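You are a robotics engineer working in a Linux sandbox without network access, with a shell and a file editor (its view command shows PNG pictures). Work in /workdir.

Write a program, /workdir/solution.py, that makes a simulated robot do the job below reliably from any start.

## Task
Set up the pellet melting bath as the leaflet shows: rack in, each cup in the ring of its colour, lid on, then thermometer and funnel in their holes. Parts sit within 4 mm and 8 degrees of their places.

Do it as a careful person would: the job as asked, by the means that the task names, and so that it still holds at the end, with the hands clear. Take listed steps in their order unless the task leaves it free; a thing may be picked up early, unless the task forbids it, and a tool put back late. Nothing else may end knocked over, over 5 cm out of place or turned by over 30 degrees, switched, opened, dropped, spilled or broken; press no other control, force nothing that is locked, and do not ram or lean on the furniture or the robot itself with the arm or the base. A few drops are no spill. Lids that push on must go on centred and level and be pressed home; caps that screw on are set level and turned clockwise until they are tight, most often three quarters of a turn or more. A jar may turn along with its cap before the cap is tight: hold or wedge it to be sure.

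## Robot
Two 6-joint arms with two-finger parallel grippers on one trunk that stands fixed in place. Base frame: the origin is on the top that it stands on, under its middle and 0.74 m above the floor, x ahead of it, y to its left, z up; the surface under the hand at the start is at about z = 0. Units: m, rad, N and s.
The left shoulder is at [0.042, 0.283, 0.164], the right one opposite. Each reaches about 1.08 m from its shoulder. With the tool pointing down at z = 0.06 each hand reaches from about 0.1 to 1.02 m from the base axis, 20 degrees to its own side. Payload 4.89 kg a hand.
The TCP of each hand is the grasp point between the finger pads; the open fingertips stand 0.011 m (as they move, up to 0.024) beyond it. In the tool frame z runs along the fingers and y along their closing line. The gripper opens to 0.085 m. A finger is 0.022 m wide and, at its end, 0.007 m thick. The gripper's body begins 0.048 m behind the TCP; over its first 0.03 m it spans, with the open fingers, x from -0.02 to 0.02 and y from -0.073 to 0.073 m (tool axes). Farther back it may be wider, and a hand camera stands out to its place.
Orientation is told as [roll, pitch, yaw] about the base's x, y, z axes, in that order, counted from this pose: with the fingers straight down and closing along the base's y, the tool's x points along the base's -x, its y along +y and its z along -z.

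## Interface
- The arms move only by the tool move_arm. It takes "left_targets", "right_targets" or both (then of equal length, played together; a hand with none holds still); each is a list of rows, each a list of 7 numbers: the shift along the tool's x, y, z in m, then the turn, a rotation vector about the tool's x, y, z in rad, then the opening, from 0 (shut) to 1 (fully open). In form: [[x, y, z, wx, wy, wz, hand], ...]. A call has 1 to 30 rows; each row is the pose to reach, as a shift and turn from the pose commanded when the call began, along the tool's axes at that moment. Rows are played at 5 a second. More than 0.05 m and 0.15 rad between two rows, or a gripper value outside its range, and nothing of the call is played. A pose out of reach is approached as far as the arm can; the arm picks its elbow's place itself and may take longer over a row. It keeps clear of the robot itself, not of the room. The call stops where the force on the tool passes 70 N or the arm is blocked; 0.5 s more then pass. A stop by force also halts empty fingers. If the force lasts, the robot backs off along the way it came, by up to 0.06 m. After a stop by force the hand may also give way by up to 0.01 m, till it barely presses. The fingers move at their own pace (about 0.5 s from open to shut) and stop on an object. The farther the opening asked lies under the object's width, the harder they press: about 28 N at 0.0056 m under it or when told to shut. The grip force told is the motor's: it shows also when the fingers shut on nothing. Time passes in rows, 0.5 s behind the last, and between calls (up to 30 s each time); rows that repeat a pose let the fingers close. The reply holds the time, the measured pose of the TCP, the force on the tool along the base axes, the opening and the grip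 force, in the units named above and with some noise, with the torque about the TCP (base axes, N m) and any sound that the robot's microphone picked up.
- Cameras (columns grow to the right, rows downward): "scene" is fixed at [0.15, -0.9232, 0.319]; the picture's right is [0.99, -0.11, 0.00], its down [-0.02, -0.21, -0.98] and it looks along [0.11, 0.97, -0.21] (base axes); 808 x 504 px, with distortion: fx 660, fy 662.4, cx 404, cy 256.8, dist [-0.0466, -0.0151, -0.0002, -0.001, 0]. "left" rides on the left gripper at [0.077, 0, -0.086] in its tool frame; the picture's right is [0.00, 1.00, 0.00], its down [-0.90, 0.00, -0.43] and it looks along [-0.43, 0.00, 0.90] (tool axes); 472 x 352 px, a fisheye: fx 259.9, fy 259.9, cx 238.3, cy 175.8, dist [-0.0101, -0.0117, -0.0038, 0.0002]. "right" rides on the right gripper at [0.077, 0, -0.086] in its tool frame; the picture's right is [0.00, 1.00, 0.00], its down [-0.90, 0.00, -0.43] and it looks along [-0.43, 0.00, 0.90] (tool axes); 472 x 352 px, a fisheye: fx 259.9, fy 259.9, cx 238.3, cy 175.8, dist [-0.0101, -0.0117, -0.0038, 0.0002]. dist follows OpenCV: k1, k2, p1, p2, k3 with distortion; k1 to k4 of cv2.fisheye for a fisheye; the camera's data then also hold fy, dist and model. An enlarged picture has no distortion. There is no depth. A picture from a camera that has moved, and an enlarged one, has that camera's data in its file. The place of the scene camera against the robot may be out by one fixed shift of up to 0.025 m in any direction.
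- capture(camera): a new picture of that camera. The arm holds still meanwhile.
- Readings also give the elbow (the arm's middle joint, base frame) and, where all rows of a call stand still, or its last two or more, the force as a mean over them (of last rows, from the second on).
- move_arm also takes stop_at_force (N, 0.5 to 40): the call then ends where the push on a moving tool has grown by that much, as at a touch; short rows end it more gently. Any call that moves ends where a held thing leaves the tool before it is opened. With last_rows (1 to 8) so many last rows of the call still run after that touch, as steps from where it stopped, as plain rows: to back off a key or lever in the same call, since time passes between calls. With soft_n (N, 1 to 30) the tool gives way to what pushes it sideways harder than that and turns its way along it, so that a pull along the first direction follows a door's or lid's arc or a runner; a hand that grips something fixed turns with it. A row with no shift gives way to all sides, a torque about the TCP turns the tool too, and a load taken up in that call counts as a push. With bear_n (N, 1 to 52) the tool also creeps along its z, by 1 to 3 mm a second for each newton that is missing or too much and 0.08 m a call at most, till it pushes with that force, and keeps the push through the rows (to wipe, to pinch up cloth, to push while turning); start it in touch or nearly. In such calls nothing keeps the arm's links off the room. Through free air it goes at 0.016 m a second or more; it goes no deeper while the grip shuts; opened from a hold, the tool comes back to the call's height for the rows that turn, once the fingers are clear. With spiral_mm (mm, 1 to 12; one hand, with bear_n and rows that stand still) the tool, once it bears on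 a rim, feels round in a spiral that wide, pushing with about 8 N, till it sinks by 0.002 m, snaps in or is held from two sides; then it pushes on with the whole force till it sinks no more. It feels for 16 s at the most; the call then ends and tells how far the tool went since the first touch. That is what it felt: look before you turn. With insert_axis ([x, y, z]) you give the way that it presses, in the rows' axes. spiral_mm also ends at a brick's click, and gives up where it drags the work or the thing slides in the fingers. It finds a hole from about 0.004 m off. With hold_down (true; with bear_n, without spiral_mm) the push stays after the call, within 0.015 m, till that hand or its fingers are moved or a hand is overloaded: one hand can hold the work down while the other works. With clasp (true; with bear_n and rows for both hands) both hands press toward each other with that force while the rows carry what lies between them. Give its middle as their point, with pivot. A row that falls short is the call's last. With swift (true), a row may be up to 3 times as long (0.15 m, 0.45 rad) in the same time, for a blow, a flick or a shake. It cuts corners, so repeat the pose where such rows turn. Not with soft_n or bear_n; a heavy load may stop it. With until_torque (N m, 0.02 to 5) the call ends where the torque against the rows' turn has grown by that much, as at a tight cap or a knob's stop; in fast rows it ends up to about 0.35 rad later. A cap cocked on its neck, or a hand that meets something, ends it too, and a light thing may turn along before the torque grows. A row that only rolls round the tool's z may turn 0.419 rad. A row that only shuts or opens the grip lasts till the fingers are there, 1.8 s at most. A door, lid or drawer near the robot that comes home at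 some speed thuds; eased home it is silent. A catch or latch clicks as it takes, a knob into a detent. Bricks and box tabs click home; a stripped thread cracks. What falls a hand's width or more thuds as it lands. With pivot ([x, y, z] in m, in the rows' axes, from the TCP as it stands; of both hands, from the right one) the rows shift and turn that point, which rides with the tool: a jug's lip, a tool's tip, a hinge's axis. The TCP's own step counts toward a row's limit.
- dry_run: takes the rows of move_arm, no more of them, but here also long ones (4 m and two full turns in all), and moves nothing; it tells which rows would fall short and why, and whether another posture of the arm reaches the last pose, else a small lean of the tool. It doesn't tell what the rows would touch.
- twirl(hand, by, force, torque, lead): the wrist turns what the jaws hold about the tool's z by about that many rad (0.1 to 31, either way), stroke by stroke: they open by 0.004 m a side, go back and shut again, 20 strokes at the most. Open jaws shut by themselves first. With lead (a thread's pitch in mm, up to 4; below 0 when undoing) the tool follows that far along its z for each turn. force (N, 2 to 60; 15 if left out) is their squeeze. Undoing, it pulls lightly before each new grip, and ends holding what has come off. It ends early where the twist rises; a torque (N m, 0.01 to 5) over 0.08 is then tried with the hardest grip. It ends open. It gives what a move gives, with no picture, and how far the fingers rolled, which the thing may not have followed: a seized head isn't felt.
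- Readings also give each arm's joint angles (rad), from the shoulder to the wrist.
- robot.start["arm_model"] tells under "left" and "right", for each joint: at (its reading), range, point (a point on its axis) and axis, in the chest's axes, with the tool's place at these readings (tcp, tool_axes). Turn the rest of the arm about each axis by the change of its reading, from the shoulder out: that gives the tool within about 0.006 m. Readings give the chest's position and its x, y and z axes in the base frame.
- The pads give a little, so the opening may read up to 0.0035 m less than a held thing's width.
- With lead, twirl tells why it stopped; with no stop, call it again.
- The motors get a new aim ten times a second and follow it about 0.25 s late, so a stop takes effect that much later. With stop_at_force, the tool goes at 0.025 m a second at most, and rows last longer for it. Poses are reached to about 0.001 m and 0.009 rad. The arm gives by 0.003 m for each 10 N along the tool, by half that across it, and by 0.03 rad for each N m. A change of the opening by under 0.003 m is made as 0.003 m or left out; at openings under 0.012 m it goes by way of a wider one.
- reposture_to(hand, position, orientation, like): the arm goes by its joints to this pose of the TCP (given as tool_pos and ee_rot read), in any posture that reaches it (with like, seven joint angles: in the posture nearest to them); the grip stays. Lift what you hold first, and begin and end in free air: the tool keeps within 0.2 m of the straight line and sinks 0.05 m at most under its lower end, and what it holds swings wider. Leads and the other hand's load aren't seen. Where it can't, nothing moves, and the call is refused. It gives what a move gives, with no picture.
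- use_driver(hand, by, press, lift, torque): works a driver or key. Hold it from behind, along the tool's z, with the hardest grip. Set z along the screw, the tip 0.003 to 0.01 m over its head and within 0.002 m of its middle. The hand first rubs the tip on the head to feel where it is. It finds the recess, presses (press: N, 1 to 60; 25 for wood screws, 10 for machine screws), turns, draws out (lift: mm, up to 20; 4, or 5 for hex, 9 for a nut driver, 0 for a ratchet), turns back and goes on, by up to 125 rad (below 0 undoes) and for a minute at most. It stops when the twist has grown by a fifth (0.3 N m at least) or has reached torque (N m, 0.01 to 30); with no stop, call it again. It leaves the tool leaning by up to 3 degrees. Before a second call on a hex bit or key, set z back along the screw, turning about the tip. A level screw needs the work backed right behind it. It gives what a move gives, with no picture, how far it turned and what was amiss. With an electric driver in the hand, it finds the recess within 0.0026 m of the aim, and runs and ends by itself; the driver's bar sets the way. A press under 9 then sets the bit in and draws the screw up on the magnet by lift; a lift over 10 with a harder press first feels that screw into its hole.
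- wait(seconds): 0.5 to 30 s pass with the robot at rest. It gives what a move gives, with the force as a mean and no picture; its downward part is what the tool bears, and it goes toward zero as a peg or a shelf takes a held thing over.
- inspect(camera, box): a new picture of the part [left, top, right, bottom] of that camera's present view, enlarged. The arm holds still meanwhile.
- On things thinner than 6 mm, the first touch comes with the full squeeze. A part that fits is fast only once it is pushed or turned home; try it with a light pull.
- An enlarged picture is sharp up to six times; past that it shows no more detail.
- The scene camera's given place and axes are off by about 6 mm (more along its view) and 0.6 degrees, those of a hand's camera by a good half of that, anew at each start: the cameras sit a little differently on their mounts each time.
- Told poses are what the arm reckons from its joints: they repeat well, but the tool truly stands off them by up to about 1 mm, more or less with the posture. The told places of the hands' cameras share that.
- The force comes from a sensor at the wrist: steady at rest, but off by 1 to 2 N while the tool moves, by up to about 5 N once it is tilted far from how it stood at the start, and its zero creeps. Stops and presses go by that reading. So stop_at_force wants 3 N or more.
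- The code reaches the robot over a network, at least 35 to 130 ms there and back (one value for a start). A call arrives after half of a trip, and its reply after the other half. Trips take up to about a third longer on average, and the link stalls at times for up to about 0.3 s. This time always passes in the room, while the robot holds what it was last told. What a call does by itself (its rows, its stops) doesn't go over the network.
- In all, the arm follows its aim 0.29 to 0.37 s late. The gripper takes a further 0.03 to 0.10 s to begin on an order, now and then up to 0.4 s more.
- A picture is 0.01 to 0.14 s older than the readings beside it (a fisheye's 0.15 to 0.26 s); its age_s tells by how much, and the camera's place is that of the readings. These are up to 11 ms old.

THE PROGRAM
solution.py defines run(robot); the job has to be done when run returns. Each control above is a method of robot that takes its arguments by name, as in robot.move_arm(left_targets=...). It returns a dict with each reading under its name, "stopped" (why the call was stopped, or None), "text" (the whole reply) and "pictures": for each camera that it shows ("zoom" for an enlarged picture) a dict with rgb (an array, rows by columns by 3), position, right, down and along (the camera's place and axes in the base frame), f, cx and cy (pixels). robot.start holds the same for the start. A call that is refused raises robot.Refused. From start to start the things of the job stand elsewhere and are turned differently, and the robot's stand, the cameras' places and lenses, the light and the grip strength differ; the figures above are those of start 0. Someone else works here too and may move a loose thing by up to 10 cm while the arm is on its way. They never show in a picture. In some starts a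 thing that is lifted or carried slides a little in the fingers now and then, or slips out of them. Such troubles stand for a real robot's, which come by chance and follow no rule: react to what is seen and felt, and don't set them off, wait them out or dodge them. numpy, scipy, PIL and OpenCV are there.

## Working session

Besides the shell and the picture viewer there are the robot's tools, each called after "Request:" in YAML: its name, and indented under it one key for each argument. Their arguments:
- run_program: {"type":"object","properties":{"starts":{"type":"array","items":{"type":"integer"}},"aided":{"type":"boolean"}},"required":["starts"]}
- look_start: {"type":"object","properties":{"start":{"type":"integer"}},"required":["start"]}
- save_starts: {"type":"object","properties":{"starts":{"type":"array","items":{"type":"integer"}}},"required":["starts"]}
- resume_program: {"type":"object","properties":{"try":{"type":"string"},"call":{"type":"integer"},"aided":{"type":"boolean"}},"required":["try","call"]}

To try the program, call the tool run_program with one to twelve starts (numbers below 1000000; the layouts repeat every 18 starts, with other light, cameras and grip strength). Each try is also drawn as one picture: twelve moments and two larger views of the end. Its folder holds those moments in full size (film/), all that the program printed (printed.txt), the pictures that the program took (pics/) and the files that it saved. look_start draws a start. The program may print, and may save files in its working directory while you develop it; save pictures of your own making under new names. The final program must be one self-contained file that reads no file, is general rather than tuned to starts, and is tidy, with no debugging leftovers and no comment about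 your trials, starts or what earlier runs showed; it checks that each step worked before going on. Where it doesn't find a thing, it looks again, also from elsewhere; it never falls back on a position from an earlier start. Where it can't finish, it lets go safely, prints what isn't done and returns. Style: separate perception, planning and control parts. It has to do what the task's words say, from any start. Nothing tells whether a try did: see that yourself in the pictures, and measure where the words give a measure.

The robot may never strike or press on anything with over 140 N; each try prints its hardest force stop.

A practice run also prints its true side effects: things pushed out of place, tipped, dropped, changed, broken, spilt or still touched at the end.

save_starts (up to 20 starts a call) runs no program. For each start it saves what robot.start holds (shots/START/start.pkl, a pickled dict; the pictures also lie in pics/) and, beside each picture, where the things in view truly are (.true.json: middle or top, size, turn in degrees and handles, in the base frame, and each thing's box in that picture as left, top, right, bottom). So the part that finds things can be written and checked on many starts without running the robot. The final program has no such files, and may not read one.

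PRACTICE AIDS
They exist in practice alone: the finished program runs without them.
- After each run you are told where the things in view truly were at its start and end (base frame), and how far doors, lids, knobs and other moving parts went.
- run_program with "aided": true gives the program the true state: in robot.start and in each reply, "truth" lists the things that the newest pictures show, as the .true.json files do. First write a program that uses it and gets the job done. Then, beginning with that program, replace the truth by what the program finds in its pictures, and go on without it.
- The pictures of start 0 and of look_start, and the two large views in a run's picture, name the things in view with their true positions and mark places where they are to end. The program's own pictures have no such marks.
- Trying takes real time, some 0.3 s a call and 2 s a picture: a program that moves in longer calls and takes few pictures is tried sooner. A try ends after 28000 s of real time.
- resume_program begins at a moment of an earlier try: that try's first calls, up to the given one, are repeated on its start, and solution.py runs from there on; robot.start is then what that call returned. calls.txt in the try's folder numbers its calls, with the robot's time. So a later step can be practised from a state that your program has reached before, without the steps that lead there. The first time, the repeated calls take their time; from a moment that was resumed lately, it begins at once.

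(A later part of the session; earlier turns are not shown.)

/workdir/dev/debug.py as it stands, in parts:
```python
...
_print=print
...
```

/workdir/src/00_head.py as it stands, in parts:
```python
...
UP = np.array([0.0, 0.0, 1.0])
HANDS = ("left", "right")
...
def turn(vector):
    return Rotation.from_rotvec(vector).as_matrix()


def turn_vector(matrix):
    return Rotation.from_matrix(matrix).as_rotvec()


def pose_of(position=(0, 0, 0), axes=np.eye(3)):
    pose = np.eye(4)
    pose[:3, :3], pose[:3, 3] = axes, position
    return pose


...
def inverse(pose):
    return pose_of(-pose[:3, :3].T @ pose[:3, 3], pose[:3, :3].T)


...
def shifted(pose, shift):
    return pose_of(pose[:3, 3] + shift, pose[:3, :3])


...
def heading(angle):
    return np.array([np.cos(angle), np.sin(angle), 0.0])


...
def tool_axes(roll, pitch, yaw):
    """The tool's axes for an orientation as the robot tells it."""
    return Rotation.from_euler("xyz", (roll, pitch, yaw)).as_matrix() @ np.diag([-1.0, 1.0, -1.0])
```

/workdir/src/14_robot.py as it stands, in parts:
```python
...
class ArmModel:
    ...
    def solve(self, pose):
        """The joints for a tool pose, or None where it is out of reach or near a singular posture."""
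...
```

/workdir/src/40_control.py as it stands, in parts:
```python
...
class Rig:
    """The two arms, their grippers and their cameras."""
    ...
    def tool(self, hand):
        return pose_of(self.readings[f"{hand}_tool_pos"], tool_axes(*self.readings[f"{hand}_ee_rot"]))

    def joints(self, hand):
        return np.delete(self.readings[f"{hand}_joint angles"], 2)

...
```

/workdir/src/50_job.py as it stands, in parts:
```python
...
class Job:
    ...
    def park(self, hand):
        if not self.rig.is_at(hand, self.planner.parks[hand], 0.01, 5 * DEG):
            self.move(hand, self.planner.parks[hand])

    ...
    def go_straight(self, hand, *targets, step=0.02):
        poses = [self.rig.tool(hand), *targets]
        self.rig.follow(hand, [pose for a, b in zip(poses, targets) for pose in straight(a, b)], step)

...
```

```bash
cd /workdir; cat src/24_scene.py dev/debug.py dev/lib.py dev/show.py dev/sub.py build.py; ls runs | tail -30
```

```text
STANDING = doubt((10, 10, 0.3), (0.05, 0.05, 6))
RESTING = doubt(4, 2.5)


def is_level(pose):
    return tilt_of(pose) < 0.5 * DEG


def levelled(model, pose, height):
    """The pose upright with its foot at a height, and its mark above the same place."""
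    return level_pose((*apply(pose, model.mark)[:2], height), yaw_of(pose))


def misplacement(model, pose, goal):
    """How far a thing's middle is from its place, and by what angle it is off."""
    gap = pose_gap(pose, goal, model.skin.mean(0))
    angle = angle_between(pose[:3, 2], goal[:3, 2]) if model.round else np.linalg.norm(gap[3:])
    return np.linalg.norm(gap[:3]), angle


class Scene:
    """Where the things are believed to be, and which parts sit in their places."""

    def __init__(self):
        self.poses, self.seated = {}, set()

    def solids(self, *without):
        solids = [TABLE, WALL, *TRUNK]
        if "board" in self.poses:
            solids += placed(NEIGHBOURS, self.poses["board"])
        for name, pose in self.poses.items():
            if name not in without:
                solids += placed(MODELS[name].solids, pose)
        return solids

    def obstacles(self, *without):
        return Obstacles(self.solids(*without))

    def taken(self, name, with_neighbours):
        """The space in which a part need not be looked for."""
        tall = [solid._replace(half=solid.half + 0.2 * UP) for solid in placed(NEIGHBOURS, self.poses["board"])]
        return Obstacles(self.solids(name) + (tall if with_neighbours else []))

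    def goal(self, name):
        """A part's pose in its place; None as long as what carries it isn't in place itself."""
        support, seat = SEATS[name]
        return self.poses[support] @ seat if support == "bath" or support in self.seated else None

    def relocate(self, name, pose):
        """Note a thing's new pose; the parts that sit in it have gone along."""
        for part in self.seated:
            if SEATS[part][0] == name:
                self.relocate(part, pose @ inverse(self.poses[name]) @ self.poses[part])
        self.poses[name] = pose

    def forget(self, name):
        self.poses.pop(name, None)
        self.unseat(name)

    def unseat(self, name):
        self.seated.discard(name)
        for other, (support, _) in SEATS.items():
            if support == name:
                self.unseat(other)

    def judge(self, name):
        """Note whether a part sits in its place, with a margin on what the job allows."""
        goal = self.goal(name)
        shift, angle = (1, 1) if goal is None else misplacement(MODELS[name], self.poses[name], goal)
        if shift < 3.2 * MM and angle < 5 * DEG:
            self.seated.add(name)
        else:
            self.unseat(name)
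        return name in self.seated

    def refit(self, name, pose, views):
        """Fit a thing anew near a pose; one that stands level stays so. The score is None if it is out of view."""
        model, others = MODELS[name], self.obstacles(name)
        pose = fit_pose(model, pose, views, STANDING if is_level(pose) else RESTING, 5 * MM, others)
        return Sighting(agreement(model, pose, views, others), pose)

    def track(self, name, views):
        """Refine a thing's pose from close views; False if they don't show it there."""
        sighting = self.refit(name, self.poses[name], views)
        if (sighting.score or 0) > LIKELY:
            self.poses[name] = sighting.pose
        return (sighting.score or 0) > LIKELY

    def track_held(self, name, tool, held, view, swing_):
        """A held part's pose in the tool frame, or None. It may have slid, and swung by some degrees."""
        model, others, axes, before = MODELS[name], self.obstacles(name), tool[:3, :3], tool @ held

        def best_from(starts, spread):
            prior = doubt((4, 1, 4), (0.5, spread, spread / 2), axes)
            poses = [fit_pose(model, start, [view], prior, 3 * MM, others) for start in starts]
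            costs = [np.dot((4, 0.3), misplacement(model, pose, before)) for pose in poses]
            return max((Sighting((agreement(model, pose, [view], others) or 0) - cost, pose)
                        for pose, cost in zip(poses, costs)), key=lambda sighting: sighting.score)

        best = best_from([turned(shifted(before, -slide * UP), angle * DEG * axes[:, 1], tool[:3, 3])
                          for slide in (0, 5 * MM) for angle in np.arange(-(swing_ // 2), swing_ // 2 + 1) * 2.5],
                         swing_)
        if best.score < SURE:
            attitudes = [axes @ turn((0, a * DEG, b * DEG)) @ held[:3, :3] for a in range(-42, 43, 6)
                         for b in ((0,) if model.round else range(-16, 17, 4))]
            shifts = grid_of(span(9, 3), [0], span(15, 3)).reshape(-1, 3) @ axes.T
            rough = rough_poses(model, [view], apply(before, model.mark), attitudes, shifts, 2 * MM)
            other = best_from([pose for _, pose in rough], 5)
            best = other if other.score > best.score + 0.1 else best
        return inverse(tool) @ best.pose if best.score > 0.3 else None

    def is_gone(self, name, views):
        """Do wide views show the place of a thing, but not the thing?"""
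        model, pose, others = MODELS[name], self.poses[name], self.obstacles(name)
        views = [view for view in nearest_views(views, apply(pose, model.mark))
                 if len(visible_outline(model, pose, view, others).points)
                 > 0.6 * len(seen_outline(model, pose, view).points)]
        if not views or agreement(model, pose, views, others) > 0.45:
            return False
        sighting = self.refit(name, pose, views)
        return (sighting.score or 0) < 0.28 or misplacement(model, sighting.pose, pose)[0] > 5 * MM

    def stands(self, name):
        """The holes and seats in which a part may stand."""
        store = [self.poses["board"] @ STORES[name]] if name in STORES else []
        goal = self.goal(name)
        return store if goal is None else [goal] + store

    def in_a_seat(self, name, views):
        """The sighting of a part in its place or in the holder, if it is there."""
        model = MODELS[name]
        for seat in self.stands(name):
            sighting = self.refit(name, seat, nearest_views(views, apply(seat, model.mark)) or views)
            if (sighting.score or 0) > 0.45 and misplacement(model, sighting.pose, seat)[0] < 4 * MM:
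                return sighting
        return None

    def settle(self, name, sighting, views):
        """A nearly upright part is taken to stand level on what is under it, if the pictures allow that."""
        model, pose = MODELS[name], sighting.pose
        if tilt_of(pose) < (10 if model.round else 2) * DEG:
            heights = [self.ground(apply(pose, model.mark))] + [
                seat[2, 3] for seat in self.stands(name)
                if np.linalg.norm((seat - pose)[:2, 3]) < (0.1 if name in CUPS else 0.01)]
            level = [self.refit(name, levelled(model, pose, height), views)
                     for height in heights if abs(height - pose[2, 3]) < 12 * MM]
            best = max(level, key=lambda entry: entry.score or 0, default=None)
            if best and (best.score or 0) > sighting.score - (0.1 if name in CUPS else 0.04):
                return best
        return sighting

    def blockers(self, name):
        """The loose parts that lie above a part or in the way to its place."""
        model, goal = MODELS[name], self.goal(name)
        swept = Obstacles([solid for pose in (self.poses[name], goal) if pose is not None
                           for height in np.arange(6, 90, 4) * MM
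                           for solid in placed(model.solids, shifted(pose, height * UP))])
        return [other for other in PARTS if other != name and other in self.poses and other not in self.seated
                and swept.clearances(apply(self.poses[other], MODELS[other].skin)).min() < -1 * MM]

    def ground(self, place):
        """The height of the board or the table at a place."""
        local = apply(inverse(self.poses["board"]), (*place[:2], BOARD_TOP / 2))
        return BOARD_TOP if BOARD.body.distances(local)[0, 0] < 0 else 0.0

    def resting_pose(self, name, place, axes):
        """A part's pose with its middle above a place, resting on the ground."""
        skin = MODELS[name].skin @ axes.T
        return pose_of((*(place - skin.mean(0)[:2]), self.ground(place) - skin[:, 2].min()), axes)

    def free_places(self, name, count=5):
        """Level places with room around them to put a part down, those near it first."""
        places = grid_of(np.arange(0.2, 0.5, 0.02), np.arange(-0.46, 0.62, 0.02)).reshape(-1, 2)
        size = np.linalg.norm(np.ptp(MODELS[name].skin, axis=0)) / 2
        slab = BOARD.solids[0]._replace(half=np.r_[BOARD.solids[0].half[:2], 1])
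        edge = Obstacles(placed([slab], self.poses["board"])).distances(np.c_[places, 0 * places[:, 0]])[0]
        upright = [solid._replace(half=solid.half + (0, 0, 0.1)) for solid in self.solids("board", name)[1:]
                   + placed(BOARD.solids[1:], self.poses["board"])]
        room = Obstacles(upright).clearances(np.c_[places, 0 * places[:, 0] + 0.04], 1) - size
        costs = np.linalg.norm(places - self.poses[name][:2, 3], axis=1) + 6 * np.maximum(0.06 - room, 0)
        chosen = []
        for i in np.argsort(costs):
            if (len(chosen) < count and room[i] > 0.01 and abs(edge[i]) > size + 0.005
                    and all(np.linalg.norm(places[i] - place) > 0.07 for place in chosen)):
                chosen.append(places[i])
        return chosen


# ---------------------------------------------------------------- development hooks
import pickle as _pickle, time as _time, traceback as _tb
np.set_printoptions(precision=1, suppress=True, linewidth=200)
_TRUE={'rack':'cup rack','lid':'bath lid','thermometer':'dial thermometer','funnel':'filling funnel','bath':'melting bath','leaflet':'bath leaflet',**{n:n.replace(' cup',' pellet cup') for n in CUPS}}
_MID={'rack':34,'lid':32.5,'thermometer':48.5,'funnel':47,'bath':24,'leaflet':132.5,**{n:30 for n in CUPS}}
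class _D: calls=0; truth={}; views=[]; job=None; t0=0; log=[]
def _err(name,pose):
    t=_D.truth.get(_TRUE.get(name))
    if t is None or pose is None: return ''
    d=(apply(pose,(0,0,_MID[name]*MM))-t['centre'])/MM
    s=f"err={d.round(1)} tilt {tilt_of(pose)/DEG:.1f}/{t['tilt']}"
    if not MODELS[name].round: s+=f" dyaw {wrap(yaw_of(pose)-t['yaw']*DEG)/DEG:.1f}"
    return s
_LOG=open('log.txt','w')
def _say(*a): _print(f'[{_D.calls}|{_time.process_time()-_D.t0:.0f}|{_time.time()-_D.w0:.0f}]',*a,file=_LOG,flush=True)
_print=print
def print(*a): _say(*a); _print(*a)
class _Robot:
    def __init__(s,r): s.r=r; s.start=r.start; s.Refused=r.Refused; s.note(r.start)
    def note(s,rep):
        t=rep.get('truth') or []
        if isinstance(t,dict): t=t.get('things',[])
        for x in t:
            o=_D.truth.get(x['name']); held=_D.job and _D.job.transfer and _TRUE[_D.job.transfer.name]==x['name']
            if o and x['name'] in _TRUE.values() and not held and np.linalg.norm(np.subtract(o['centre'],x['centre']))>0.003: _say('   TRUTH MOVED',x['name'],o['centre'],o['tilt'],'->',x['centre'],x['tilt'])
            _D.truth[x['name']]=x
    def __getattr__(s,k):
        def f(**kw):
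            rep=getattr(s.r,k)(**kw); _D.calls+=1; s.note(rep)
            if k=='move_arm':
                h='left' if 'left_targets' in kw else 'right'; o={a:b for a,b in kw.items() if 'targets' not in a and a!='insert_axis'}
                _D.log.append(f"{_D.calls} {h} rows={len(kw[h+'_targets'])} g={kw[h+'_targets'][-1][6]*85:.1f} {o} -> {rep[h+'_tool_pos']} {rep[h+'_ee_rot']} w={rep[h+'_gripper_width']} gf={rep[h+'_grasp_force']} F={rep[h+'_contact_force']} {rep.get('stopped')} {rep.get('sound','')}")
                if rep.get('stopped') and ('stop_at_force' not in kw or 'force' not in str(rep['stopped']) and 'touch' not in str(rep['stopped'])): _say('   stopped:',rep['stopped'])
                extra=[x for x in rep if not x.startswith(('left','right','chest')) and x not in('stopped','text','time_s','pictures','truth') and not x.startswith('stopped')]
                if extra: _say('   extra',{x:rep[x] for x in extra})
            return rep
        return f
def _wrap(cls,name,after=None,before=None):
    old=getattr(cls,name)
    def new(self,*a,**k):
        if before: before(self,*a,**k)
        r=old(self,*a,**k)
        if after: after(self,r,*a,**k)
        return r
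    setattr(cls,name,new)
def _view(s,r,picture,camera,opening,arms):
    j=_D.job; hand=[h for h in HANDS if j.rig.cameras[h] is camera][0]; s.call=_D.calls
    f=_tb.extract_stack(limit=8); why=[x.name for x in f if x.name not in('new','_view','view','wide','close','look_at','<genexpr>','step','do')][-2:]
    _D.views.append(dict(call=_D.calls,hand=hand,pic={k:v for k,v in picture.items() if k!='rgb'},opening=opening,arms=list(zip(arms.poses,arms.halves,arms.corners,arms.walls)),why=why,tool=j.rig.tool(hand),truth=dict(_D.truth),poses=dict(j.scene.poses),seated=set(j.scene.seated),held=j.held,name=j.transfer and j.transfer.name))
_wrap(View,'__init__',_view)
def _track(s,r,name,views): _say(' track',name,r,'%.2f'%(agreement(MODELS[name],s.poses[name],views,s.obstacles(name)) or 0),_err(name,s.poses[name]))
_wrap(Scene,'track',_track)
def _held(s,r,name,tool,held,view,sw):
    if r is None: return _say(' held',name,'NOT FOUND')
    g=pose_gap(held,r,MODELS[name].mark); _say(' held',name,'%.2f'%agreement(MODELS[name],tool@r,[view],s.obstacles(name)),'change',g[:3]/MM,g[3:]/DEG,_err(name,tool@r))
_wrap(Scene,'track_held',_held)
_wrap(Scene,'is_gone',lambda s,r,name,views:r and _say(' gone',name,_err(name,s.poses[name])))
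_wrap(Search,'part',lambda s,r,name,*a:_say(' search',name,[round(float(x.score),2) for x in r[:4]],_err(name,r[0].pose) if r else ''))
_wrap(Job,'study',lambda s,r,name:_say(' study',name,r,_err(name,s.scene.poses[name])))
_wrap(Job,'find_part',lambda s,r,name,search:_say(' found',name,name in s.scene.poses and s.scene.poses[name][:3,3]/MM,_err(name,s.scene.poses.get(name))))
_wrap(Job,'calibrate_cameras',lambda s,r,views:_say(' calibrated',[s.rig.cameras[h].mount[:3,3]/MM for h in HANDS],_err('bath',s.scene.poses['bath']),'leaflet',_err('leaflet',s.scene.poses['leaflet'])))
_wrap(Planner,'next_transfer',lambda s,t,name,goal:_say('PLAN',name,t.hand,'final' if t.final else f'stage {t.target[:3,3]/MM}',f'w={t.grasp.width/MM:.0f} lean={t.grasp.lean/DEG:.0f} open={t.pick.opening/MM:.0f} cost={t.cost:.2f} ({t.pick.cost:.2f},{t.place.cost:.2f})'))
_wrap(Job,'lower',lambda s,r,*a:_say(' lower: %.1f mm left'%(r/MM),s.rig.readings[s.transfer.hand+'_contact_force'],bool(s.rig.readings['stopped'])))
_wrap(Rig,'press',lambda s,r,hand,*a,**k:_say(' press',a,k,r))
_wrap(Scene,'judge',lambda s,r,name:s.goal(name) is not None and misplacement(MODELS[name],s.poses[name],s.goal(name))[0]<0.02 and _say(' judge',name,r,np.array(misplacement(MODELS[name],s.poses[name],s.goal(name)))/(MM,DEG)))
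def _state(j):
    st=dict(poses=j.scene.poses,seated=j.scene.seated,cams={h:(c.mount,c.grey,{k:v for k,v in c.lens.items() if k!='rgb'}) for h,c in j.rig.cameras.items()},openings=j.rig.openings,hand=j.hand,sure=j.sure,calibrated=j.calibrated,arms={h:a.__dict__ for h,a in j.planner.arms.items()})
    if j.held is None: _pickle.dump(st,open(f'state{_D.calls}.p','wb'))
_wrap(Job,'step',before=_state)
_run=run
def run(robot):
    _D.t0=_time.process_time(); _D.w0=_time.time(); _say(_time.ctime()); r=_Robot(robot)
    try:
        if RESUME:
            st=_pickle.loads(RESUME[1]); _D.calls=RESUME[0]
            j=_D.job=Job.__new__(Job); r.start=dict(r.start,arm_model=RESUME[2],pictures={h:dict(st['cams'][h][2],rgb=np.zeros((352,472,3))) for h in HANDS},**{'chest position':[0,0,.1641]}); Job.__init__(j,r)
            j.scene.poses.update(st['poses']); j.scene.seated|=st['seated']; j.rig.openings=st['openings']; j.hand=st['hand']; j.sure=st['sure']; j.calibrated=st['calibrated']
            for h in HANDS: j.rig.cameras[h].mount,j.rig.cameras[h].grey=st['cams'][h][:2]; j.planner.arms[h].__dict__.update(st['arms'][h])
        else: j=_D.job=Job(r)
        j.do()
    except SystemExit: pass
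    finally:
        _say('END',_D.job.rig.readings['time_s'])
        _pickle.dump(dict(views=_D.views,cams={h:(c.mount,c.grey) for h,c in _D.job.rig.cameras.items()}),open('views.p','wb')); open('moves.txt','w').write('\n'.join(_D.log))
import sys,glob,pickle,time,os,json
sys.path.insert(0,'/workdir/dev')
from pk import load,bgr
from mont import montage
for _f in sorted(glob.glob('/workdir/src/*.py')): exec(compile(open(_f).read(),_f,'exec'))
np.set_printoptions(precision=2,suppress=True,linewidth=200)
TRUE={'rack':'cup rack','lid':'bath lid','thermometer':'dial thermometer','funnel':'filling funnel','bath':'melting bath','leaflet':'bath leaflet',**{n:n.replace(' cup',' pellet cup') for n in CUPS}}
MID={'rack':34,'lid':32.5,'thermometer':48.5,'funnel':47,'bath':24,'leaflet':132.5,**{n:30 for n in CUPS}}
def draw(model,pose,view,k=1,im=None,col=(255,0,255),others=()):
    if im is None: im=cv2.resize(bgr(view.picture),None,fx=k,fy=k,interpolation=cv2.INTER_CUBIC)
    o=visible_outline(model,pose,view,others)
    for u,v in view.project(o.points):
        if 0<u<2000 and 0<v<2000: cv2.circle(im,(int(round((u+.5)*k-.5)),int(round((v+.5)*k-.5))),1 if k>1 or not view.fisheye else 0,col,-1)
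    return im
def err(name,pose,T):
    t=T.get(TRUE[name])
    if t is None: return 'no truth'
    d=(apply(pose,(0,0,MID[name]*MM))-t['centre'])/MM
    s=f"d={d.round(1)} tilt {tilt_of(pose)/DEG:.1f}/{t['tilt']}"
    if not MODELS[name].round: s+=f" dyaw {wrap(yaw_of(pose)-t['yaw']*DEG)/DEG:.1f}"
    return s
_st=pickle.load(open('/workdir/shots/0/start.pkl','rb')); ARMS={h:ArmModel(_st['arm_model'][h],_st['chest position']) for h in HANDS}
class Run:
    def __init__(s,d):
        s.d=d if d.startswith('runs') else (glob.glob(f'/workdir/runs/{d}') or glob.glob(f'/workdir/runs/{d}*'))[0]; D=pickle.load(open(s.d+'/views.p','rb')); s.recs={r['call']:r for r in D['views']}
        s.cams={h:Camera(None) for h in HANDS}
        for h in HANDS: s.cams[h].mount,s.cams[h].grey=D['cams'][h]
        s.files=sorted([f for f in glob.glob(s.d+'/pics/*.png') if not os.path.basename(f).startswith('000_')],key=lambda f:int(os.path.basename(f).split('_')[0]))
        s.file={c:f for c,f in zip(sorted(s.recs),s.files)}
    def view(s,c):
        r=s.recs[c]; v=View(dict(r['pic'],rgb=cv2.imread(s.file[c])[:,:,::-1]),s.cams[r['hand']],r['opening'],r.get('arms') and Obstacles([Solid(*x) for x in r['arms']]) or Obstacles(ARMS[r['hand']].solids(ARMS[r['hand']].solve(r['tool']),False)) ); v.rec=r; v.call=c; return v
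    def scene(s,c):
        sc=Scene(); sc.poses=dict(s.recs[c]['poses']); sc.seated=set(s.recs[c]['seated']); return sc
    def true_pose(s,c,n,like=None):
        t=s.recs[c]['truth'][TRUE[n]]; ax=like[:3,:3] if like is not None and t['tilt']>1 else turn(t['yaw']*DEG*UP)
        return pose_of(np.array(t['centre'])-ax@(0,0,MID[n]*MM),ax)
def label(im,t): cv2.putText(im,str(t),(4,16),0,.5,(0,0,0),3); cv2.putText(im,str(t),(4,16),0,.5,(0,255,255),1); return im
exec(open('/workdir/dev/lib.py').read())
R=Run(sys.argv[1]); ims=[]
for a in sys.argv[3:]:
    c,*n=a.split(':'); v=R.view(int(c)); im=bgr(v.picture).copy()
    for k in n:
        k=[m for m in MODELS if m.startswith(k)][0]; im=draw(MODELS[k],v.rec['poses'][k],v,1,im,others=R.scene(v.call).obstacles(k))
    ims.append(label(im,c))
montage(ims,int(sys.argv[2]),'/workdir/dev/m.png')
def sub(p,*pairs):
    s=open(p).read()
    for a,b in zip(pairs[::2],pairs[1::2]):
        assert a in s,(p,a)
        s=s.replace(a,b)
    open(p,'w').write(s)
def between(p,a,b,new):
    s=open(p).read(); i=s.index(a); j=s.index(b,i+1) if b else len(s)
    open(p,'w').write(s[:i]+new+s[j:])
"""build.py [final] [resume RUN CALL] [-x extra.py] [-s STEPS]"""
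import sys,glob,pickle
a=sys.argv[1:]
s=''.join(open(f).read() for f in sorted(glob.glob('/workdir/src/*.py')))
if 'final' not in a:
    r=None
    if 'resume' in a:
        i=a.index('resume'); r=(int(a[i+2]),open(f'/workdir/runs/{a[i+1]}/state{a[i+2]}.p','rb').read(),pickle.load(open('/workdir/shots/0/start.pkl','rb'))['arm_model'])
    s+=f'\nRESUME={r!r}\n'+open('/workdir/dev/debug.py').read()
    if '-x' in a: s+=open(a[a.index('-x')+1]).read()
    if '-s' in a: s+=f'\nMOST_STEPS={a[a.index("-s")+1]}\n'
open('/workdir/solution.py','w').write(s); compile(s,'solution.py','exec'); print(len(s.splitlines()),'lines')
002_start14
004_start4
005_start4
006_start3
007_start11
007_start7
008_start21
009_start4
010_start0
010_start10
010_start11
010_start7
011_start7
012_start1
012_start12
012_start13
012_start14
012_start16
012_start2
012_start22
012_start3
012_start5
012_start6
012_start8
012_start9
```

```bash
cd /workdir/runs; grep -n "lid\|Setback" 012_start12/log.txt | cut -c1-200 | head -50; ls 012_start12
```

```text
3:[31|10|98]  search lid [0.71] err=[ 0.1 -0.   0.1] tilt 0.2/0 dyaw -0.1
4:[31|11|98]  found lid [ 346.1 -350.     9.3] err=[ 0.1 -0.  -0.2] tilt 0.0/0 dyaw -0.0
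70:[152|29|407] PLAN lid right final w=22 lean=0 open=44 cost=0.13 (0.00,0.01)
71:[154|29|411]  track lid True 0.90 err=[-0.   0.2 -0. ] tilt 0.0/0 dyaw -0.0
72:[156|29|415]    TRUTH MOVED bath lid [0.346, -0.35, 0.042] 0 -> [0.267, -0.353, 0.042] 0
73:[157|29|415]  track lid False 0.02 err=[79.   3.2 -0. ] tilt 0.0/0 dyaw 2.0
74:[157|29|415] Setback: the lid isn't where it should be
75:[171|32|443]  search lid [0.64] err=[ 0.2 -0.3  0.9] tilt 0.2/0 dyaw 0.4
76:[171|32|443]  found lid [ 267.1 -353.1    9.3] err=[ 0.1 -0.1 -0.2] tilt 0.0/0 dyaw 0.4
77:[171|33|446] PLAN lid right final w=22 lean=0 open=44 cost=0.55 (0.39,0.01)
78:[174|34|453]  track lid True 0.91 err=[-0.2  0.  -0.1] tilt 0.0/0 dyaw 0.4
79:[177|34|457]  track lid True 0.88 err=[-0.3 -0.1 -0.2] tilt 0.0/0 dyaw 0.4
80:[180|34|461] Setback: the fingers missed the lid
81:[194|36|485] PLAN lid right final w=22 lean=0 open=44 cost=0.61 (0.46,0.01)
82:[197|37|492]  track lid True 0.92 err=[0.2 0.3 0.1] tilt 0.0/0 dyaw 0.4
83:[200|37|495]  track lid True 0.86 err=[-0.3  0.1  0. ] tilt 0.0/0 dyaw 0.4
84:[203|37|499] Setback: the fingers missed the lid
85:[217|39|526] PLAN lid right final w=22 lean=0 open=44 cost=0.60 (0.45,0.01)
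86:[220|40|532]  track lid True 0.92 err=[-0.1  0.1  0.1] tilt 0.0/0 dyaw 0.4
87:[223|40|536]  track lid True 0.88 err=[-0.3 -0.  -0.1] tilt 0.0/0 dyaw 0.4
88:[226|40|540] Setback: the fingers missed the lid
89:[240|43|565] PLAN lid right final w=22 lean=0 open=44 cost=0.61 (0.45,0.01)
90:[243|43|572]  track lid True 0.91 err=[-0.4  0.3  0.1] tilt 0.0/0 dyaw 0.4
91:[246|43|575]  track lid True 0.87 err=[-0.3 -0.1  0.2] tilt 0.0/0 dyaw 0.4
92:[249|43|579] Setback: the fingers missed the lid
93:[263|46|603] PLAN lid right final w=22 lean=0 open=44 cost=0.60 (0.45,0.01)
94:[266|46|610]  track lid True 0.92 err=[-0.1  0.3 -0. ] tilt 0.0/0 dyaw 0.4
95:[269|46|613]  track lid True 0.88 err=[-0.2 -0.1  0.1] tilt 0.0/0 dyaw 0.4
96:[272|46|617] Setback: the fingers missed the lid
97:[286|49|640] PLAN lid right final w=22 lean=0 open=44 cost=0.60 (0.44,0.01)
98:[289|49|646]  track lid True 0.89 err=[-0.2  0.2  0.1] tilt 0.0/0 dyaw 0.4
99:[292|49|649]  track lid True 0.86 err=[-0.1  0.2  0.1] tilt 0.0/0 dyaw 0.4
100:[295|49|653] Setback: the fingers missed the lid
101:[309|51|674] PLAN lid right final w=22 lean=0 open=44 cost=0.57 (0.42,0.01)
102:[312|52|681]  track lid True 0.91 err=[0.1 0.3 0.2] tilt 0.1/0 dyaw 0.4
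103:[315|52|684]  track lid True 0.89 err=[-0.3 -0.1 -0. ] tilt 0.1/0 dyaw 0.4
104:[318|52|689] Setback: the fingers missed the lid
105:[332|54|715] PLAN lid right final w=22 lean=0 open=44 cost=0.62 (0.46,0.01)
106:[335|55|722]  track lid True 0.91 err=[0.1 0.5 0. ] tilt 0.1/0 dyaw 0.4
107:[338|55|725]  track lid True 0.88 err=[-0.4  0.4  0.3] tilt 0.1/0 dyaw 0.4
108:[341|55|729] Setback: the fingers missed the lid
109:[355|57|753] PLAN lid right final w=22 lean=0 open=44 cost=0.60 (0.44,0.01)
110:[358|58|759]  track lid True 0.92 err=[0.2 0.4 0. ] tilt 0.1/0 dyaw 0.4
111:[361|58|763]  track lid True 0.88 err=[0.1 0.2 0.2] tilt 0.1/0 dyaw 0.4
112:[364|58|767] Setback: the fingers missed the lid
113:[378|61|791] PLAN lid right final w=22 lean=0 open=44 cost=0.54 (0.38,0.01)
114:[381|61|797]  track lid True 0.91 err=[0.2 0.7 0.2] tilt 0.1/0 dyaw 0.4
115:[384|61|800]  track lid True 0.86 err=[-0.2  0.1  0.2] tilt 0.1/0 dyaw 0.4
116:[387|61|806] Setback: the fingers missed the lid
117:[401|64|828] PLAN lid right final w=22 lean=0 open=44 cost=0.60 (0.44,0.01)
calls.txt
film
film.png
log.txt
moves.txt
pics
printed.txt
solution.py
state106.p
state129.p
state152.p
state158.p
state171.p
state181.p
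state194.p
state2.p
state204.p
state217.p
state227.p
state240.p
state250.p
state263.p
state273.p
state286.p
state296.p
state309.p
state319.p
state332.p
state342.p
state355.p
state365.p
state378.p
state388.p
state40.p
state401.p
state411.p
state61.p
state84.p
views.p
```

```bash
cd /workdir/runs; awk '$1>=160 && $1<=176' 012_start1/moves.txt | cut -c1-260; echo; awk '$1>=170 && $1<=185' 012_start9/moves.txt | cut -c1-260; tail -5 012_start9/calls.txt | cut -c1-300
```

```text
161 right rows=11 g=14.0 {} -> [0.3454, -0.0052, 0.1383] [0.0, -0.009, 0.009] w=0.0216 gf=32.0 F=[0.0, -0.4, -1.0] None 
163 right rows=6 g=14.0 {} -> [0.3461, -0.0045, 0.1386] [0.0, -0.009, 0.0] w=0.0216 gf=32.2 F=[-0.3, -0.4, -1.2] None 
164 right rows=9 g=14.0 {'stop_at_force': 6} -> [0.346, -0.0047, 0.1217] [-0.002, -0.009, 0.0] w=0.0216 gf=32.3 F=[0.1, 0.3, 0.3] stopped in row 9 (right hand): the force on the tool changed by as much as was asked; the commanded pose now lies on the row's lin
165 right rows=2 g=32.0 {} -> [0.346, -0.0048, 0.1217] [0.007, -0.003, 0.0] w=0.0317 gf=0.2 F=[0.0, 0.1, 0.2] None 
166 right rows=9 g=32.0 {} -> [0.3456, -0.005, 0.192] [0.007, -0.003, 0.0] w=0.0317 gf=0.1 F=[0.0, 0.1, -0.2] None 
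167 right rows=2 g=85.0 {} -> [0.3456, -0.005, 0.1919] [0.007, -0.003, 0.0] w=0.0853 gf=0.1 F=[-0.1, 0.1, -0.3] None 
170 right rows=20 g=38.0 {} -> [0.2378, 0.3341, 0.1174] [0.255, 0.016, 1.532] w=0.0385 gf=0.1 F=[0.7, -0.5, 0.1] None 
171 right rows=18 g=38.0 {'stop_at_force': 20} -> [0.2605, 0.3348, 0.2042] [0.255, 0.016, 1.53] w=0.0385 gf=0.1 F=[0.3, -0.5, 0.1] None 
172 right rows=17 g=85.0 {} -> [0.2853, 0.3158, 0.2151] [0.246, 0.026, 1.489] w=0.0853 gf=0.1 F=[0.5, -0.4, 0.0] None 
173 right rows=27 g=85.0 {} -> [0.2855, 0.3159, 0.2152] [0.246, 0.024, 1.489] w=0.0853 gf=0.1 F=[0.4, -0.3, 0.1] None 
174 right rows=27 g=85.0 {} -> [0.2855, 0.3159, 0.2152] [0.246, 0.024, 1.489] w=0.0853 gf=0.0 F=[0.3, -0.3, 0.2] None 
175 right rows=27 g=85.0 {} -> [0.2855, 0.3159, 0.2152] [0.246, 0.024, 1.489] w=0.0853 gf=0.1 F=[0.3, -0.1, 0.1] None 
176 right rows=27 g=85.0 {} -> [0.2855, 0.3159, 0.2152] [0.246, 0.024, 1.489] w=0.0853 gf=0.1 F=[0.4, -0.3, 0.2] None 

170 right rows=15 g=85.0 {} -> [0.4085, -0.3797, 0.4201] [-0.002, -0.002, 0.002] w=0.0847 gf=0.1 F=[0.6, 0.6, -0.7] None 
171 left rows=20 g=38.0 {} -> [0.1956, 0.2955, 0.1147] [-0.264, 0.187, -1.644] w=0.0384 gf=0.1 F=[0.9, 0.3, -0.8] None 
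174 left rows=8 g=38.0 {} -> [0.1847, 0.305, 0.0679] [-0.251, 0.194, -1.615] w=0.0384 gf=0.1 F=[0.2, 0.0, -0.2] None 
176 left rows=6 g=38.0 {} -> [0.184, 0.3062, 0.0642] [-0.251, 0.194, -1.615] w=0.0384 gf=0.0 F=[0.4, 0.2, 0.0] None 
177 left rows=7 g=38.0 {'stop_at_force': 6} -> [0.1756, 0.3116, 0.0346] [-0.26, 0.19, -1.616] w=0.0384 gf=0.0 F=[0.7, 0.2, -0.1] None 
178 left rows=2 g=8.0 {} -> [0.1756, 0.3116, 0.0346] [-0.26, 0.188, -1.616] w=0.016 gf=37.8 F=[0.5, 0.4, -0.7] None 
179 left rows=15 g=8.0 {} -> [0.1762, 0.3124, 0.0571] [-0.26, 0.188, -1.616] w=0.016 gf=38.1 F=[0.7, -0.4, -1.1] None 
180 left rows=18 g=8.0 {'stop_at_force': 20} -> [0.1762, 0.3124, 0.057] [-0.26, 0.188, -1.616] w=0.016 gf=37.7 F=[0.5, -0.1, -1.2] None 
181 left rows=19 g=8.0 {} -> [0.1769, 0.3119, 0.0599] [-0.253, 0.206, -1.51] w=0.016 gf=37.6 F=[0.3, -0.1, -1.5] None 
182 left rows=18 g=8.0 {'stop_at_force': 20} -> [0.1769, 0.312, 0.0599] [-0.253, 0.206, -1.511] w=0.016 gf=38.4 F=[0.2, -0.3, -1.1] None 
183 left rows=19 g=8.0 {} -> [0.1769, 0.312, 0.0598] [-0.253, 0.206, -1.501] w=0.016 gf=37.7 F=[-0.3, 0.4, -1.3] None 
184 left rows=18 g=8.0 {'stop_at_force': 20} -> [0.1769, 0.312, 0.0598] [-0.253, 0.206, -1.503] w=0.016 gf=37.6 F=[0.0, 0.2, -1.3] None 
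185 left rows=19 g=8.0 {} -> [0.1769, 0.312, 0.0598] [-0.253, 0.206, -1.503] w=0.016 gf=38.0 F=[-0.2, -0.1, -1.2] None 
224 406.4 s move_arm
225 409.3 s move_arm
226 410.6 s move_arm
227 415.2 s move_arm
228 419.9 s move_arm
```

```bash
cd /workdir/runs; awk '$1>=172 && $1<=182' 012_start12/moves.txt | cut -c1-300; awk '$1>=150 && $1<=160' 012_start12/moves.txt | cut -c1-200; cd ..; export OMP_NUM_THREADS=1 OPENBLAS_NUM_THREADS=1; python dev/show.py 012_start12 3 154:lid 174:lid 177:lid 197:lid 200:lid 223:lid
```

```text
172 left rows=8 g=85.0 {} -> [0.4102, 0.3806, 0.4203] [0.002, -0.002, 0.0] w=0.0853 gf=0.0 F=[0.7, -0.8, -0.2] None 
173 right rows=13 g=44.0 {} -> [0.2675, -0.3522, 0.1517] [0.007, -0.002, -0.03] w=0.0447 gf=0.0 F=[-0.1, 0.7, -0.1] None 
176 right rows=7 g=44.0 {} -> [0.2664, -0.3535, 0.1162] [-0.005, 0.004, -0.03] w=0.0443 gf=0.1 F=[-0.3, 0.1, 0.4] None 
178 right rows=6 g=44.0 {} -> [0.2675, -0.3534, 0.1123] [-0.002, -0.005, -0.03] w=0.0443 gf=0.2 F=[0.1, 0.1, 0.8] None 
179 right rows=7 g=44.0 {'stop_at_force': 6} -> [0.2661, -0.3525, 0.0998] [-0.002, -0.005, -0.03] w=0.0443 gf=0.0 F=[0.2, 0.3, 0.5] None 
180 right rows=2 g=14.0 {} -> [0.2661, -0.3525, 0.0998] [-0.002, -0.005, -0.021] w=0.0137 gf=0.1 F=[0.3, 0.3, 0.6] None 
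181 right rows=19 g=14.0 {'stop_at_force': 20} -> [0.2659, -0.3525, 0.1895] [-0.002, -0.005, -0.021] w=0.0137 gf=0.1 F=[-0.6, 0.2, -0.4] None 
182 right rows=11 g=85.0 {} -> [0.3506, -0.4009, 0.3701] [0.005, 0.262, -0.003] w=0.0853 gf=0.1 F=[-1.0, -0.1, -0.8] None 
150 right rows=2 g=85.0 {} -> [0.3195, -0.1415, 0.1476] [0.002, 0.002, 0.265] w=0.0853 gf=0.0 F=[-0.3, 0.1, -0.6] None 
153 right rows=11 g=44.0 {} -> [0.3458, -0.3502, 0.1519] [-0.002, -0.007, 0.002] w=0.0443 gf=0.1 F=[0.0, 0.3, -0.2] None 
156 right rows=7 g=44.0 {} -> [0.346, -0.3498, 0.1165] [0.004, 0.005, 0.002] w=0.0443 gf=0.1 F=[-0.5, 0.0, 0.3] None 
158 right rows=19 g=44.0 {'stop_at_force': 20} -> [0.3463, -0.35, 0.2064] [0.004, 0.005, 0.002] w=0.0447 gf=0.1 F=[-0.1, -0.2, -0.5] None 
159 right rows=10 g=85.0 {} -> [0.3501, -0.3996, 0.3702] [0.002, 0.262, -0.005] w=0.0853 gf=0.0 F=[-0.8, -0.3, -0.6] None 
```

View /workdir/dev/m.png

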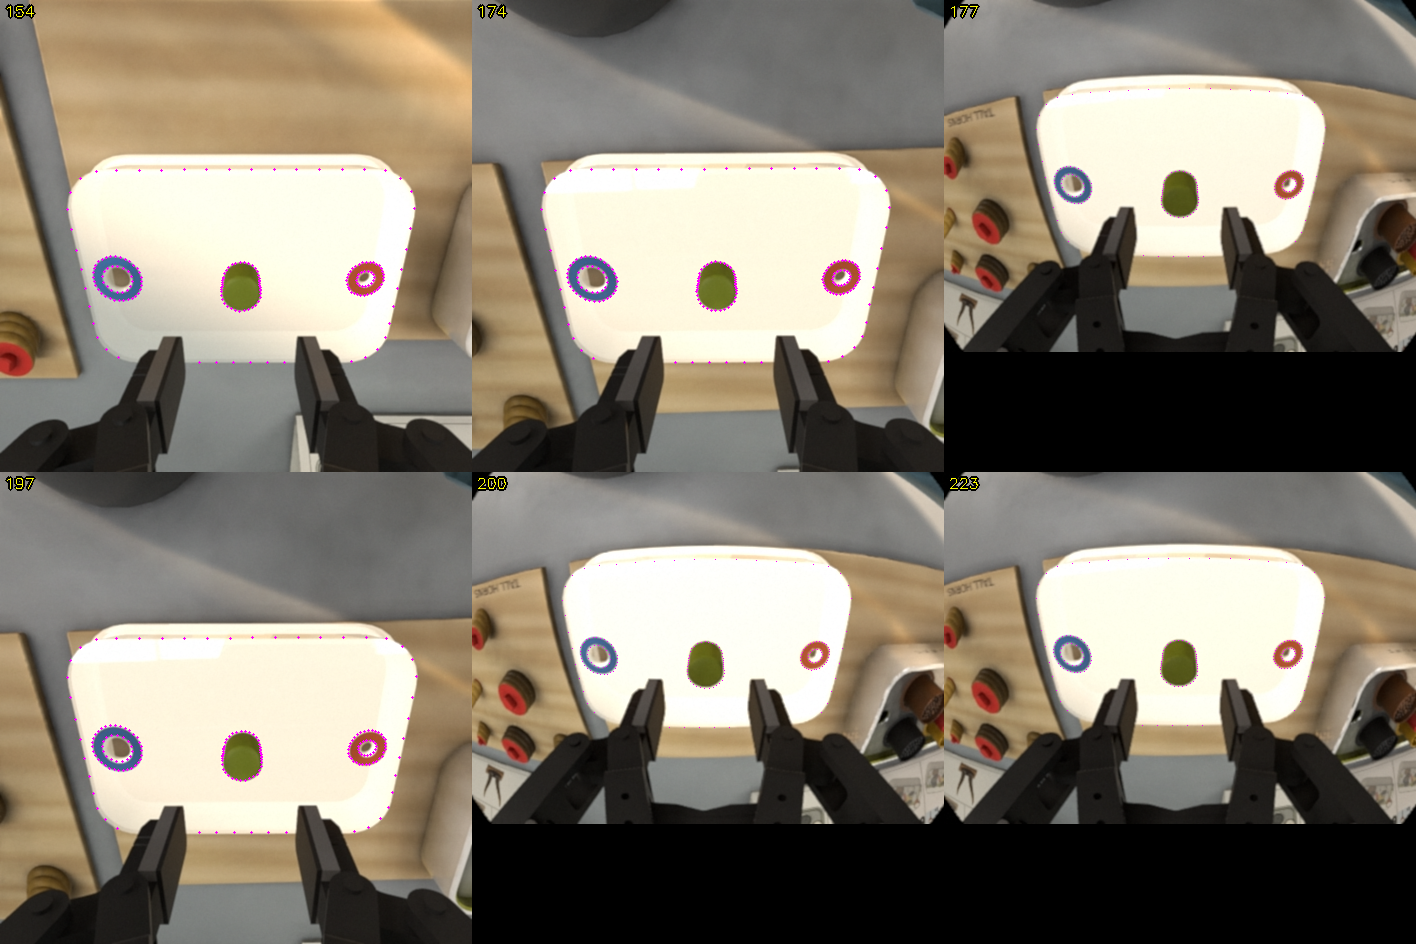

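```bash
cd /workdir; cat > dev/x_dry.py <<'E'
def run(robot):
    rig=Rig(robot)
    def dry(hand,poses,op=0.5):
        back=inverse(rig.tool(hand))
        rows=[np.r_[(back@p)[:3,3],turn_vector((back@p)[:3,:3]),op].tolist() for p in poses]
        try: r=robot.dry_run(**{hand+'_targets':rows})
        except robot.Refused as e: _print('REFUSED',e); return
        _print({k:v for k,v in r.items() if k!='pictures'})
    P=lambda p,r:pose_of(p,tool_axes(*r))
    dry('right',[P((.267,-.353,.3),(0,0,0)),P((.267,-.353,.15),(0,0,0)),P((.267,-.353,.11),(0,0,0)),P((.267,-.353,.081),(0,0,0))])
    dry('right',[P((.35,-.353,.3),(0,0,0)),P((.35,-.353,.081),(0,0,0))])
    r=(-.26,.19,-1.616)
    dry('left',[P((.3,.3,.3),r),P((.196,.2955,.115),r),P((.176,.312,.035),r),P((.176,.312,.12),r)],.2)
    r=(.255,.016,1.53)
    dry('right',[P((.35,0,.3),r),P((.26,.335,.2),r),P((.24,.33,.1),r),P((.26,.335,.2),r),P((.2855,.316,.25),r)],.2)
E
python build.py -x dev/x_dry.py
```

```text
2031 lines
```

Request:
run_program:
  starts: [12]

```text
start 12: the program ran to its end; ended at 1 s after 4 calls; force stops 0; side effects: none; picture: runs/013_start12/film.png
truly, at the start (base frame, m): cup rack middle [0.394, 0.092, 0.039], turned -172.0 degrees; white pellet cup middle [0.201, -0.062, 0.039], turned -6.0 degrees; brown pellet cup middle [0.219, 0.001, 0.039], turned 14.0 degrees; yellow pellet cup middle [0.208, -0.316, 0.039], turned 155.0 degrees; black pellet cup middle [0.458, -0.276, 0.03], turned -82.0 degrees; bath lid middle [0.346, -0.35, 0.042], turned -90.0 degrees; dial thermometer middle [0.213, 0.215, 0.015], turned -64.0 degrees; filling funnel middle [0.238, 0.1, 0.068], turned -90.0 degrees; bath leaflet middle [0.605, -0.09, 0.133], turned -90.0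 degrees; red-jointed horn segment middle [0.413, -0.531, 0.026], turned -109.0 degrees; melting bath middle [0.346, -0.105, 0.033], turned -90.0 degrees
truly, at the end (base frame, m): cup rack middle [0.394, 0.092, 0.039], turned -172.0 degrees; white pellet cup middle [0.201, -0.062, 0.039], turned -6.0 degrees; brown pellet cup middle [0.219, 0.001, 0.039], turned 14.0 degrees; yellow pellet cup middle [0.208, -0.316, 0.039], turned 155.0 degrees; black pellet cup middle [0.458, -0.276, 0.03], turned -82.0 degrees; bath lid middle [0.346, -0.35, 0.042], turned -90.0 degrees; dial thermometer middle [0.213, 0.215, 0.015], turned -64.0 degrees; filling funnel middle [0.238, 0.1, 0.068], turned -90.0 degrees; bath leaflet middle [0.605, -0.09, 0.133], turned -90.0 degrees; red-jointed horn segment middle [0.413, -0.531, 0.026], turned -109.0 degrees; melting bath middle [0.346, -0.105, 0.033], turned -90.0 degrees
{'stopped': None, 'text': "right hand would fall short: row 4 (row 4: the arm would meet the robot's body; short by 0.015 m and 0.0 rad; no clear posture reaches the last pose from here; it does with the tool turned by [-0.262, 0.0, 0.0] rad about the base axes)", 'right hand would fall short': "row 4 (row 4: the arm would meet the robot's body; short by 0.015 m and 0.0 rad; no clear posture reaches the last pose from here; it does with the tool turned by [-0.262, 0.0, 0.0] rad about the base axes)"}
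{'stopped': None, 'text': 'every row is in reach', 'every row is in reach': ''}
{'stopped': None, 'text': "left hand would fall short: row 4 (row 4: the arm would meet the robot's body; short by 0.081 m and 0.0 rad; no clear posture reaches the last pose from here; it does with the tool turned by [0.192, 0.175, -0.017] rad about the base axes)", 'left hand would fall short': "row 4 (row 4: the arm would meet the robot's body; short by 0.081 m and 0.0 rad; no clear posture reaches the last pose from here; it does with the tool turned by [0.192, 0.175, -0.017] rad about the base axes)"}
{'stopped': None, 'text': 'right hand would fall short: row 5 (row 5: the arm would meet the other arm; short by 0.032 m and 0.0 rad; no clear posture reaches the last pose from here; it does with the tool turned by [0.192, 0.175, -0.052] rad about the base axes)', 'right hand would fall short': 'row 5 (row 5: the arm would meet the other arm; short by 0.032 m and 0.0 rad; no clear posture reaches the last pose from here; it does with the tool turned by [0.192, 0.175, -0.052] rad about the base axes)'}
```

```bash
cd /workdir; cat > dev/x_dry.py <<'E'
def run(robot):
    import re
    j=Job(robot); rig=j.rig
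    for h in HANDS:
        t=rig.tool(h); j.go_straight(h,shifted(t,max(0,.42-t[2,3])*UP),step=.04)
    for h in HANDS: j.park(h)
    rng=np.random.default_rng(int(abs(robot.start['left_tool_pos'][0])*1e5)); out=[]
    while len(out)<900:
        hand=HANDS[rng.integers(2)]; arm=rig.arms[hand]
        kind=rng.random()
        if kind<.65: pos=arm.base*(1,1,0)+heading(rng.uniform(-1.2,1.2)+arm.side*.5)*rng.uniform(.08,.26)+UP*rng.uniform(0.01,.25)
        elif kind<.8: pos=np.array([rng.uniform(.03,.25),rng.uniform(-.2,.2),rng.uniform(.01,.25)])
        else: pos=np.array([rng.uniform(.1,.45),arm.side*rng.uniform(.15,.45),rng.uniform(.01,.35)])
        ax=turn(heading(rng.uniform(0,6.3))*rng.uniform(0,1.0))@tool_axes(0,0,rng.uniform(-np.pi,np.pi))
        tgt=pose_of(pos,ax); safe=pose_of((max(pos[0]+.1,.36),pos[1]*.7 if kind<.8 else 0,pos[2]+rng.uniform(0,.12)),ax)
        qs=arm.solve(safe)
        if qs is None: continue
        q0=rig.joints(hand); path=[arm.tool(q) for q in np.linspace(q0,qs,7)[1:]]+[tgt]
        op=rng.choice([.2,.6,1.]); back=inverse(rig.tool(hand))
        rows=[np.r_[(back@p)[:3,3],turn_vector((back@p)[:3,:3]),op].tolist() for p in path]
        try: r=robot.dry_run(**{hand+'_targets':rows})['text']
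        except robot.Refused as e: r='REFUSED '+str(e)
        out.append((hand,safe,tgt,op,r))
    _pickle.dump((out,{h:rig.joints(h) for h in HANDS},robot.start['arm_model']),open('dry.p','wb'))
E
python build.py -x dev/x_dry.py
```

```text
2040 lines
```

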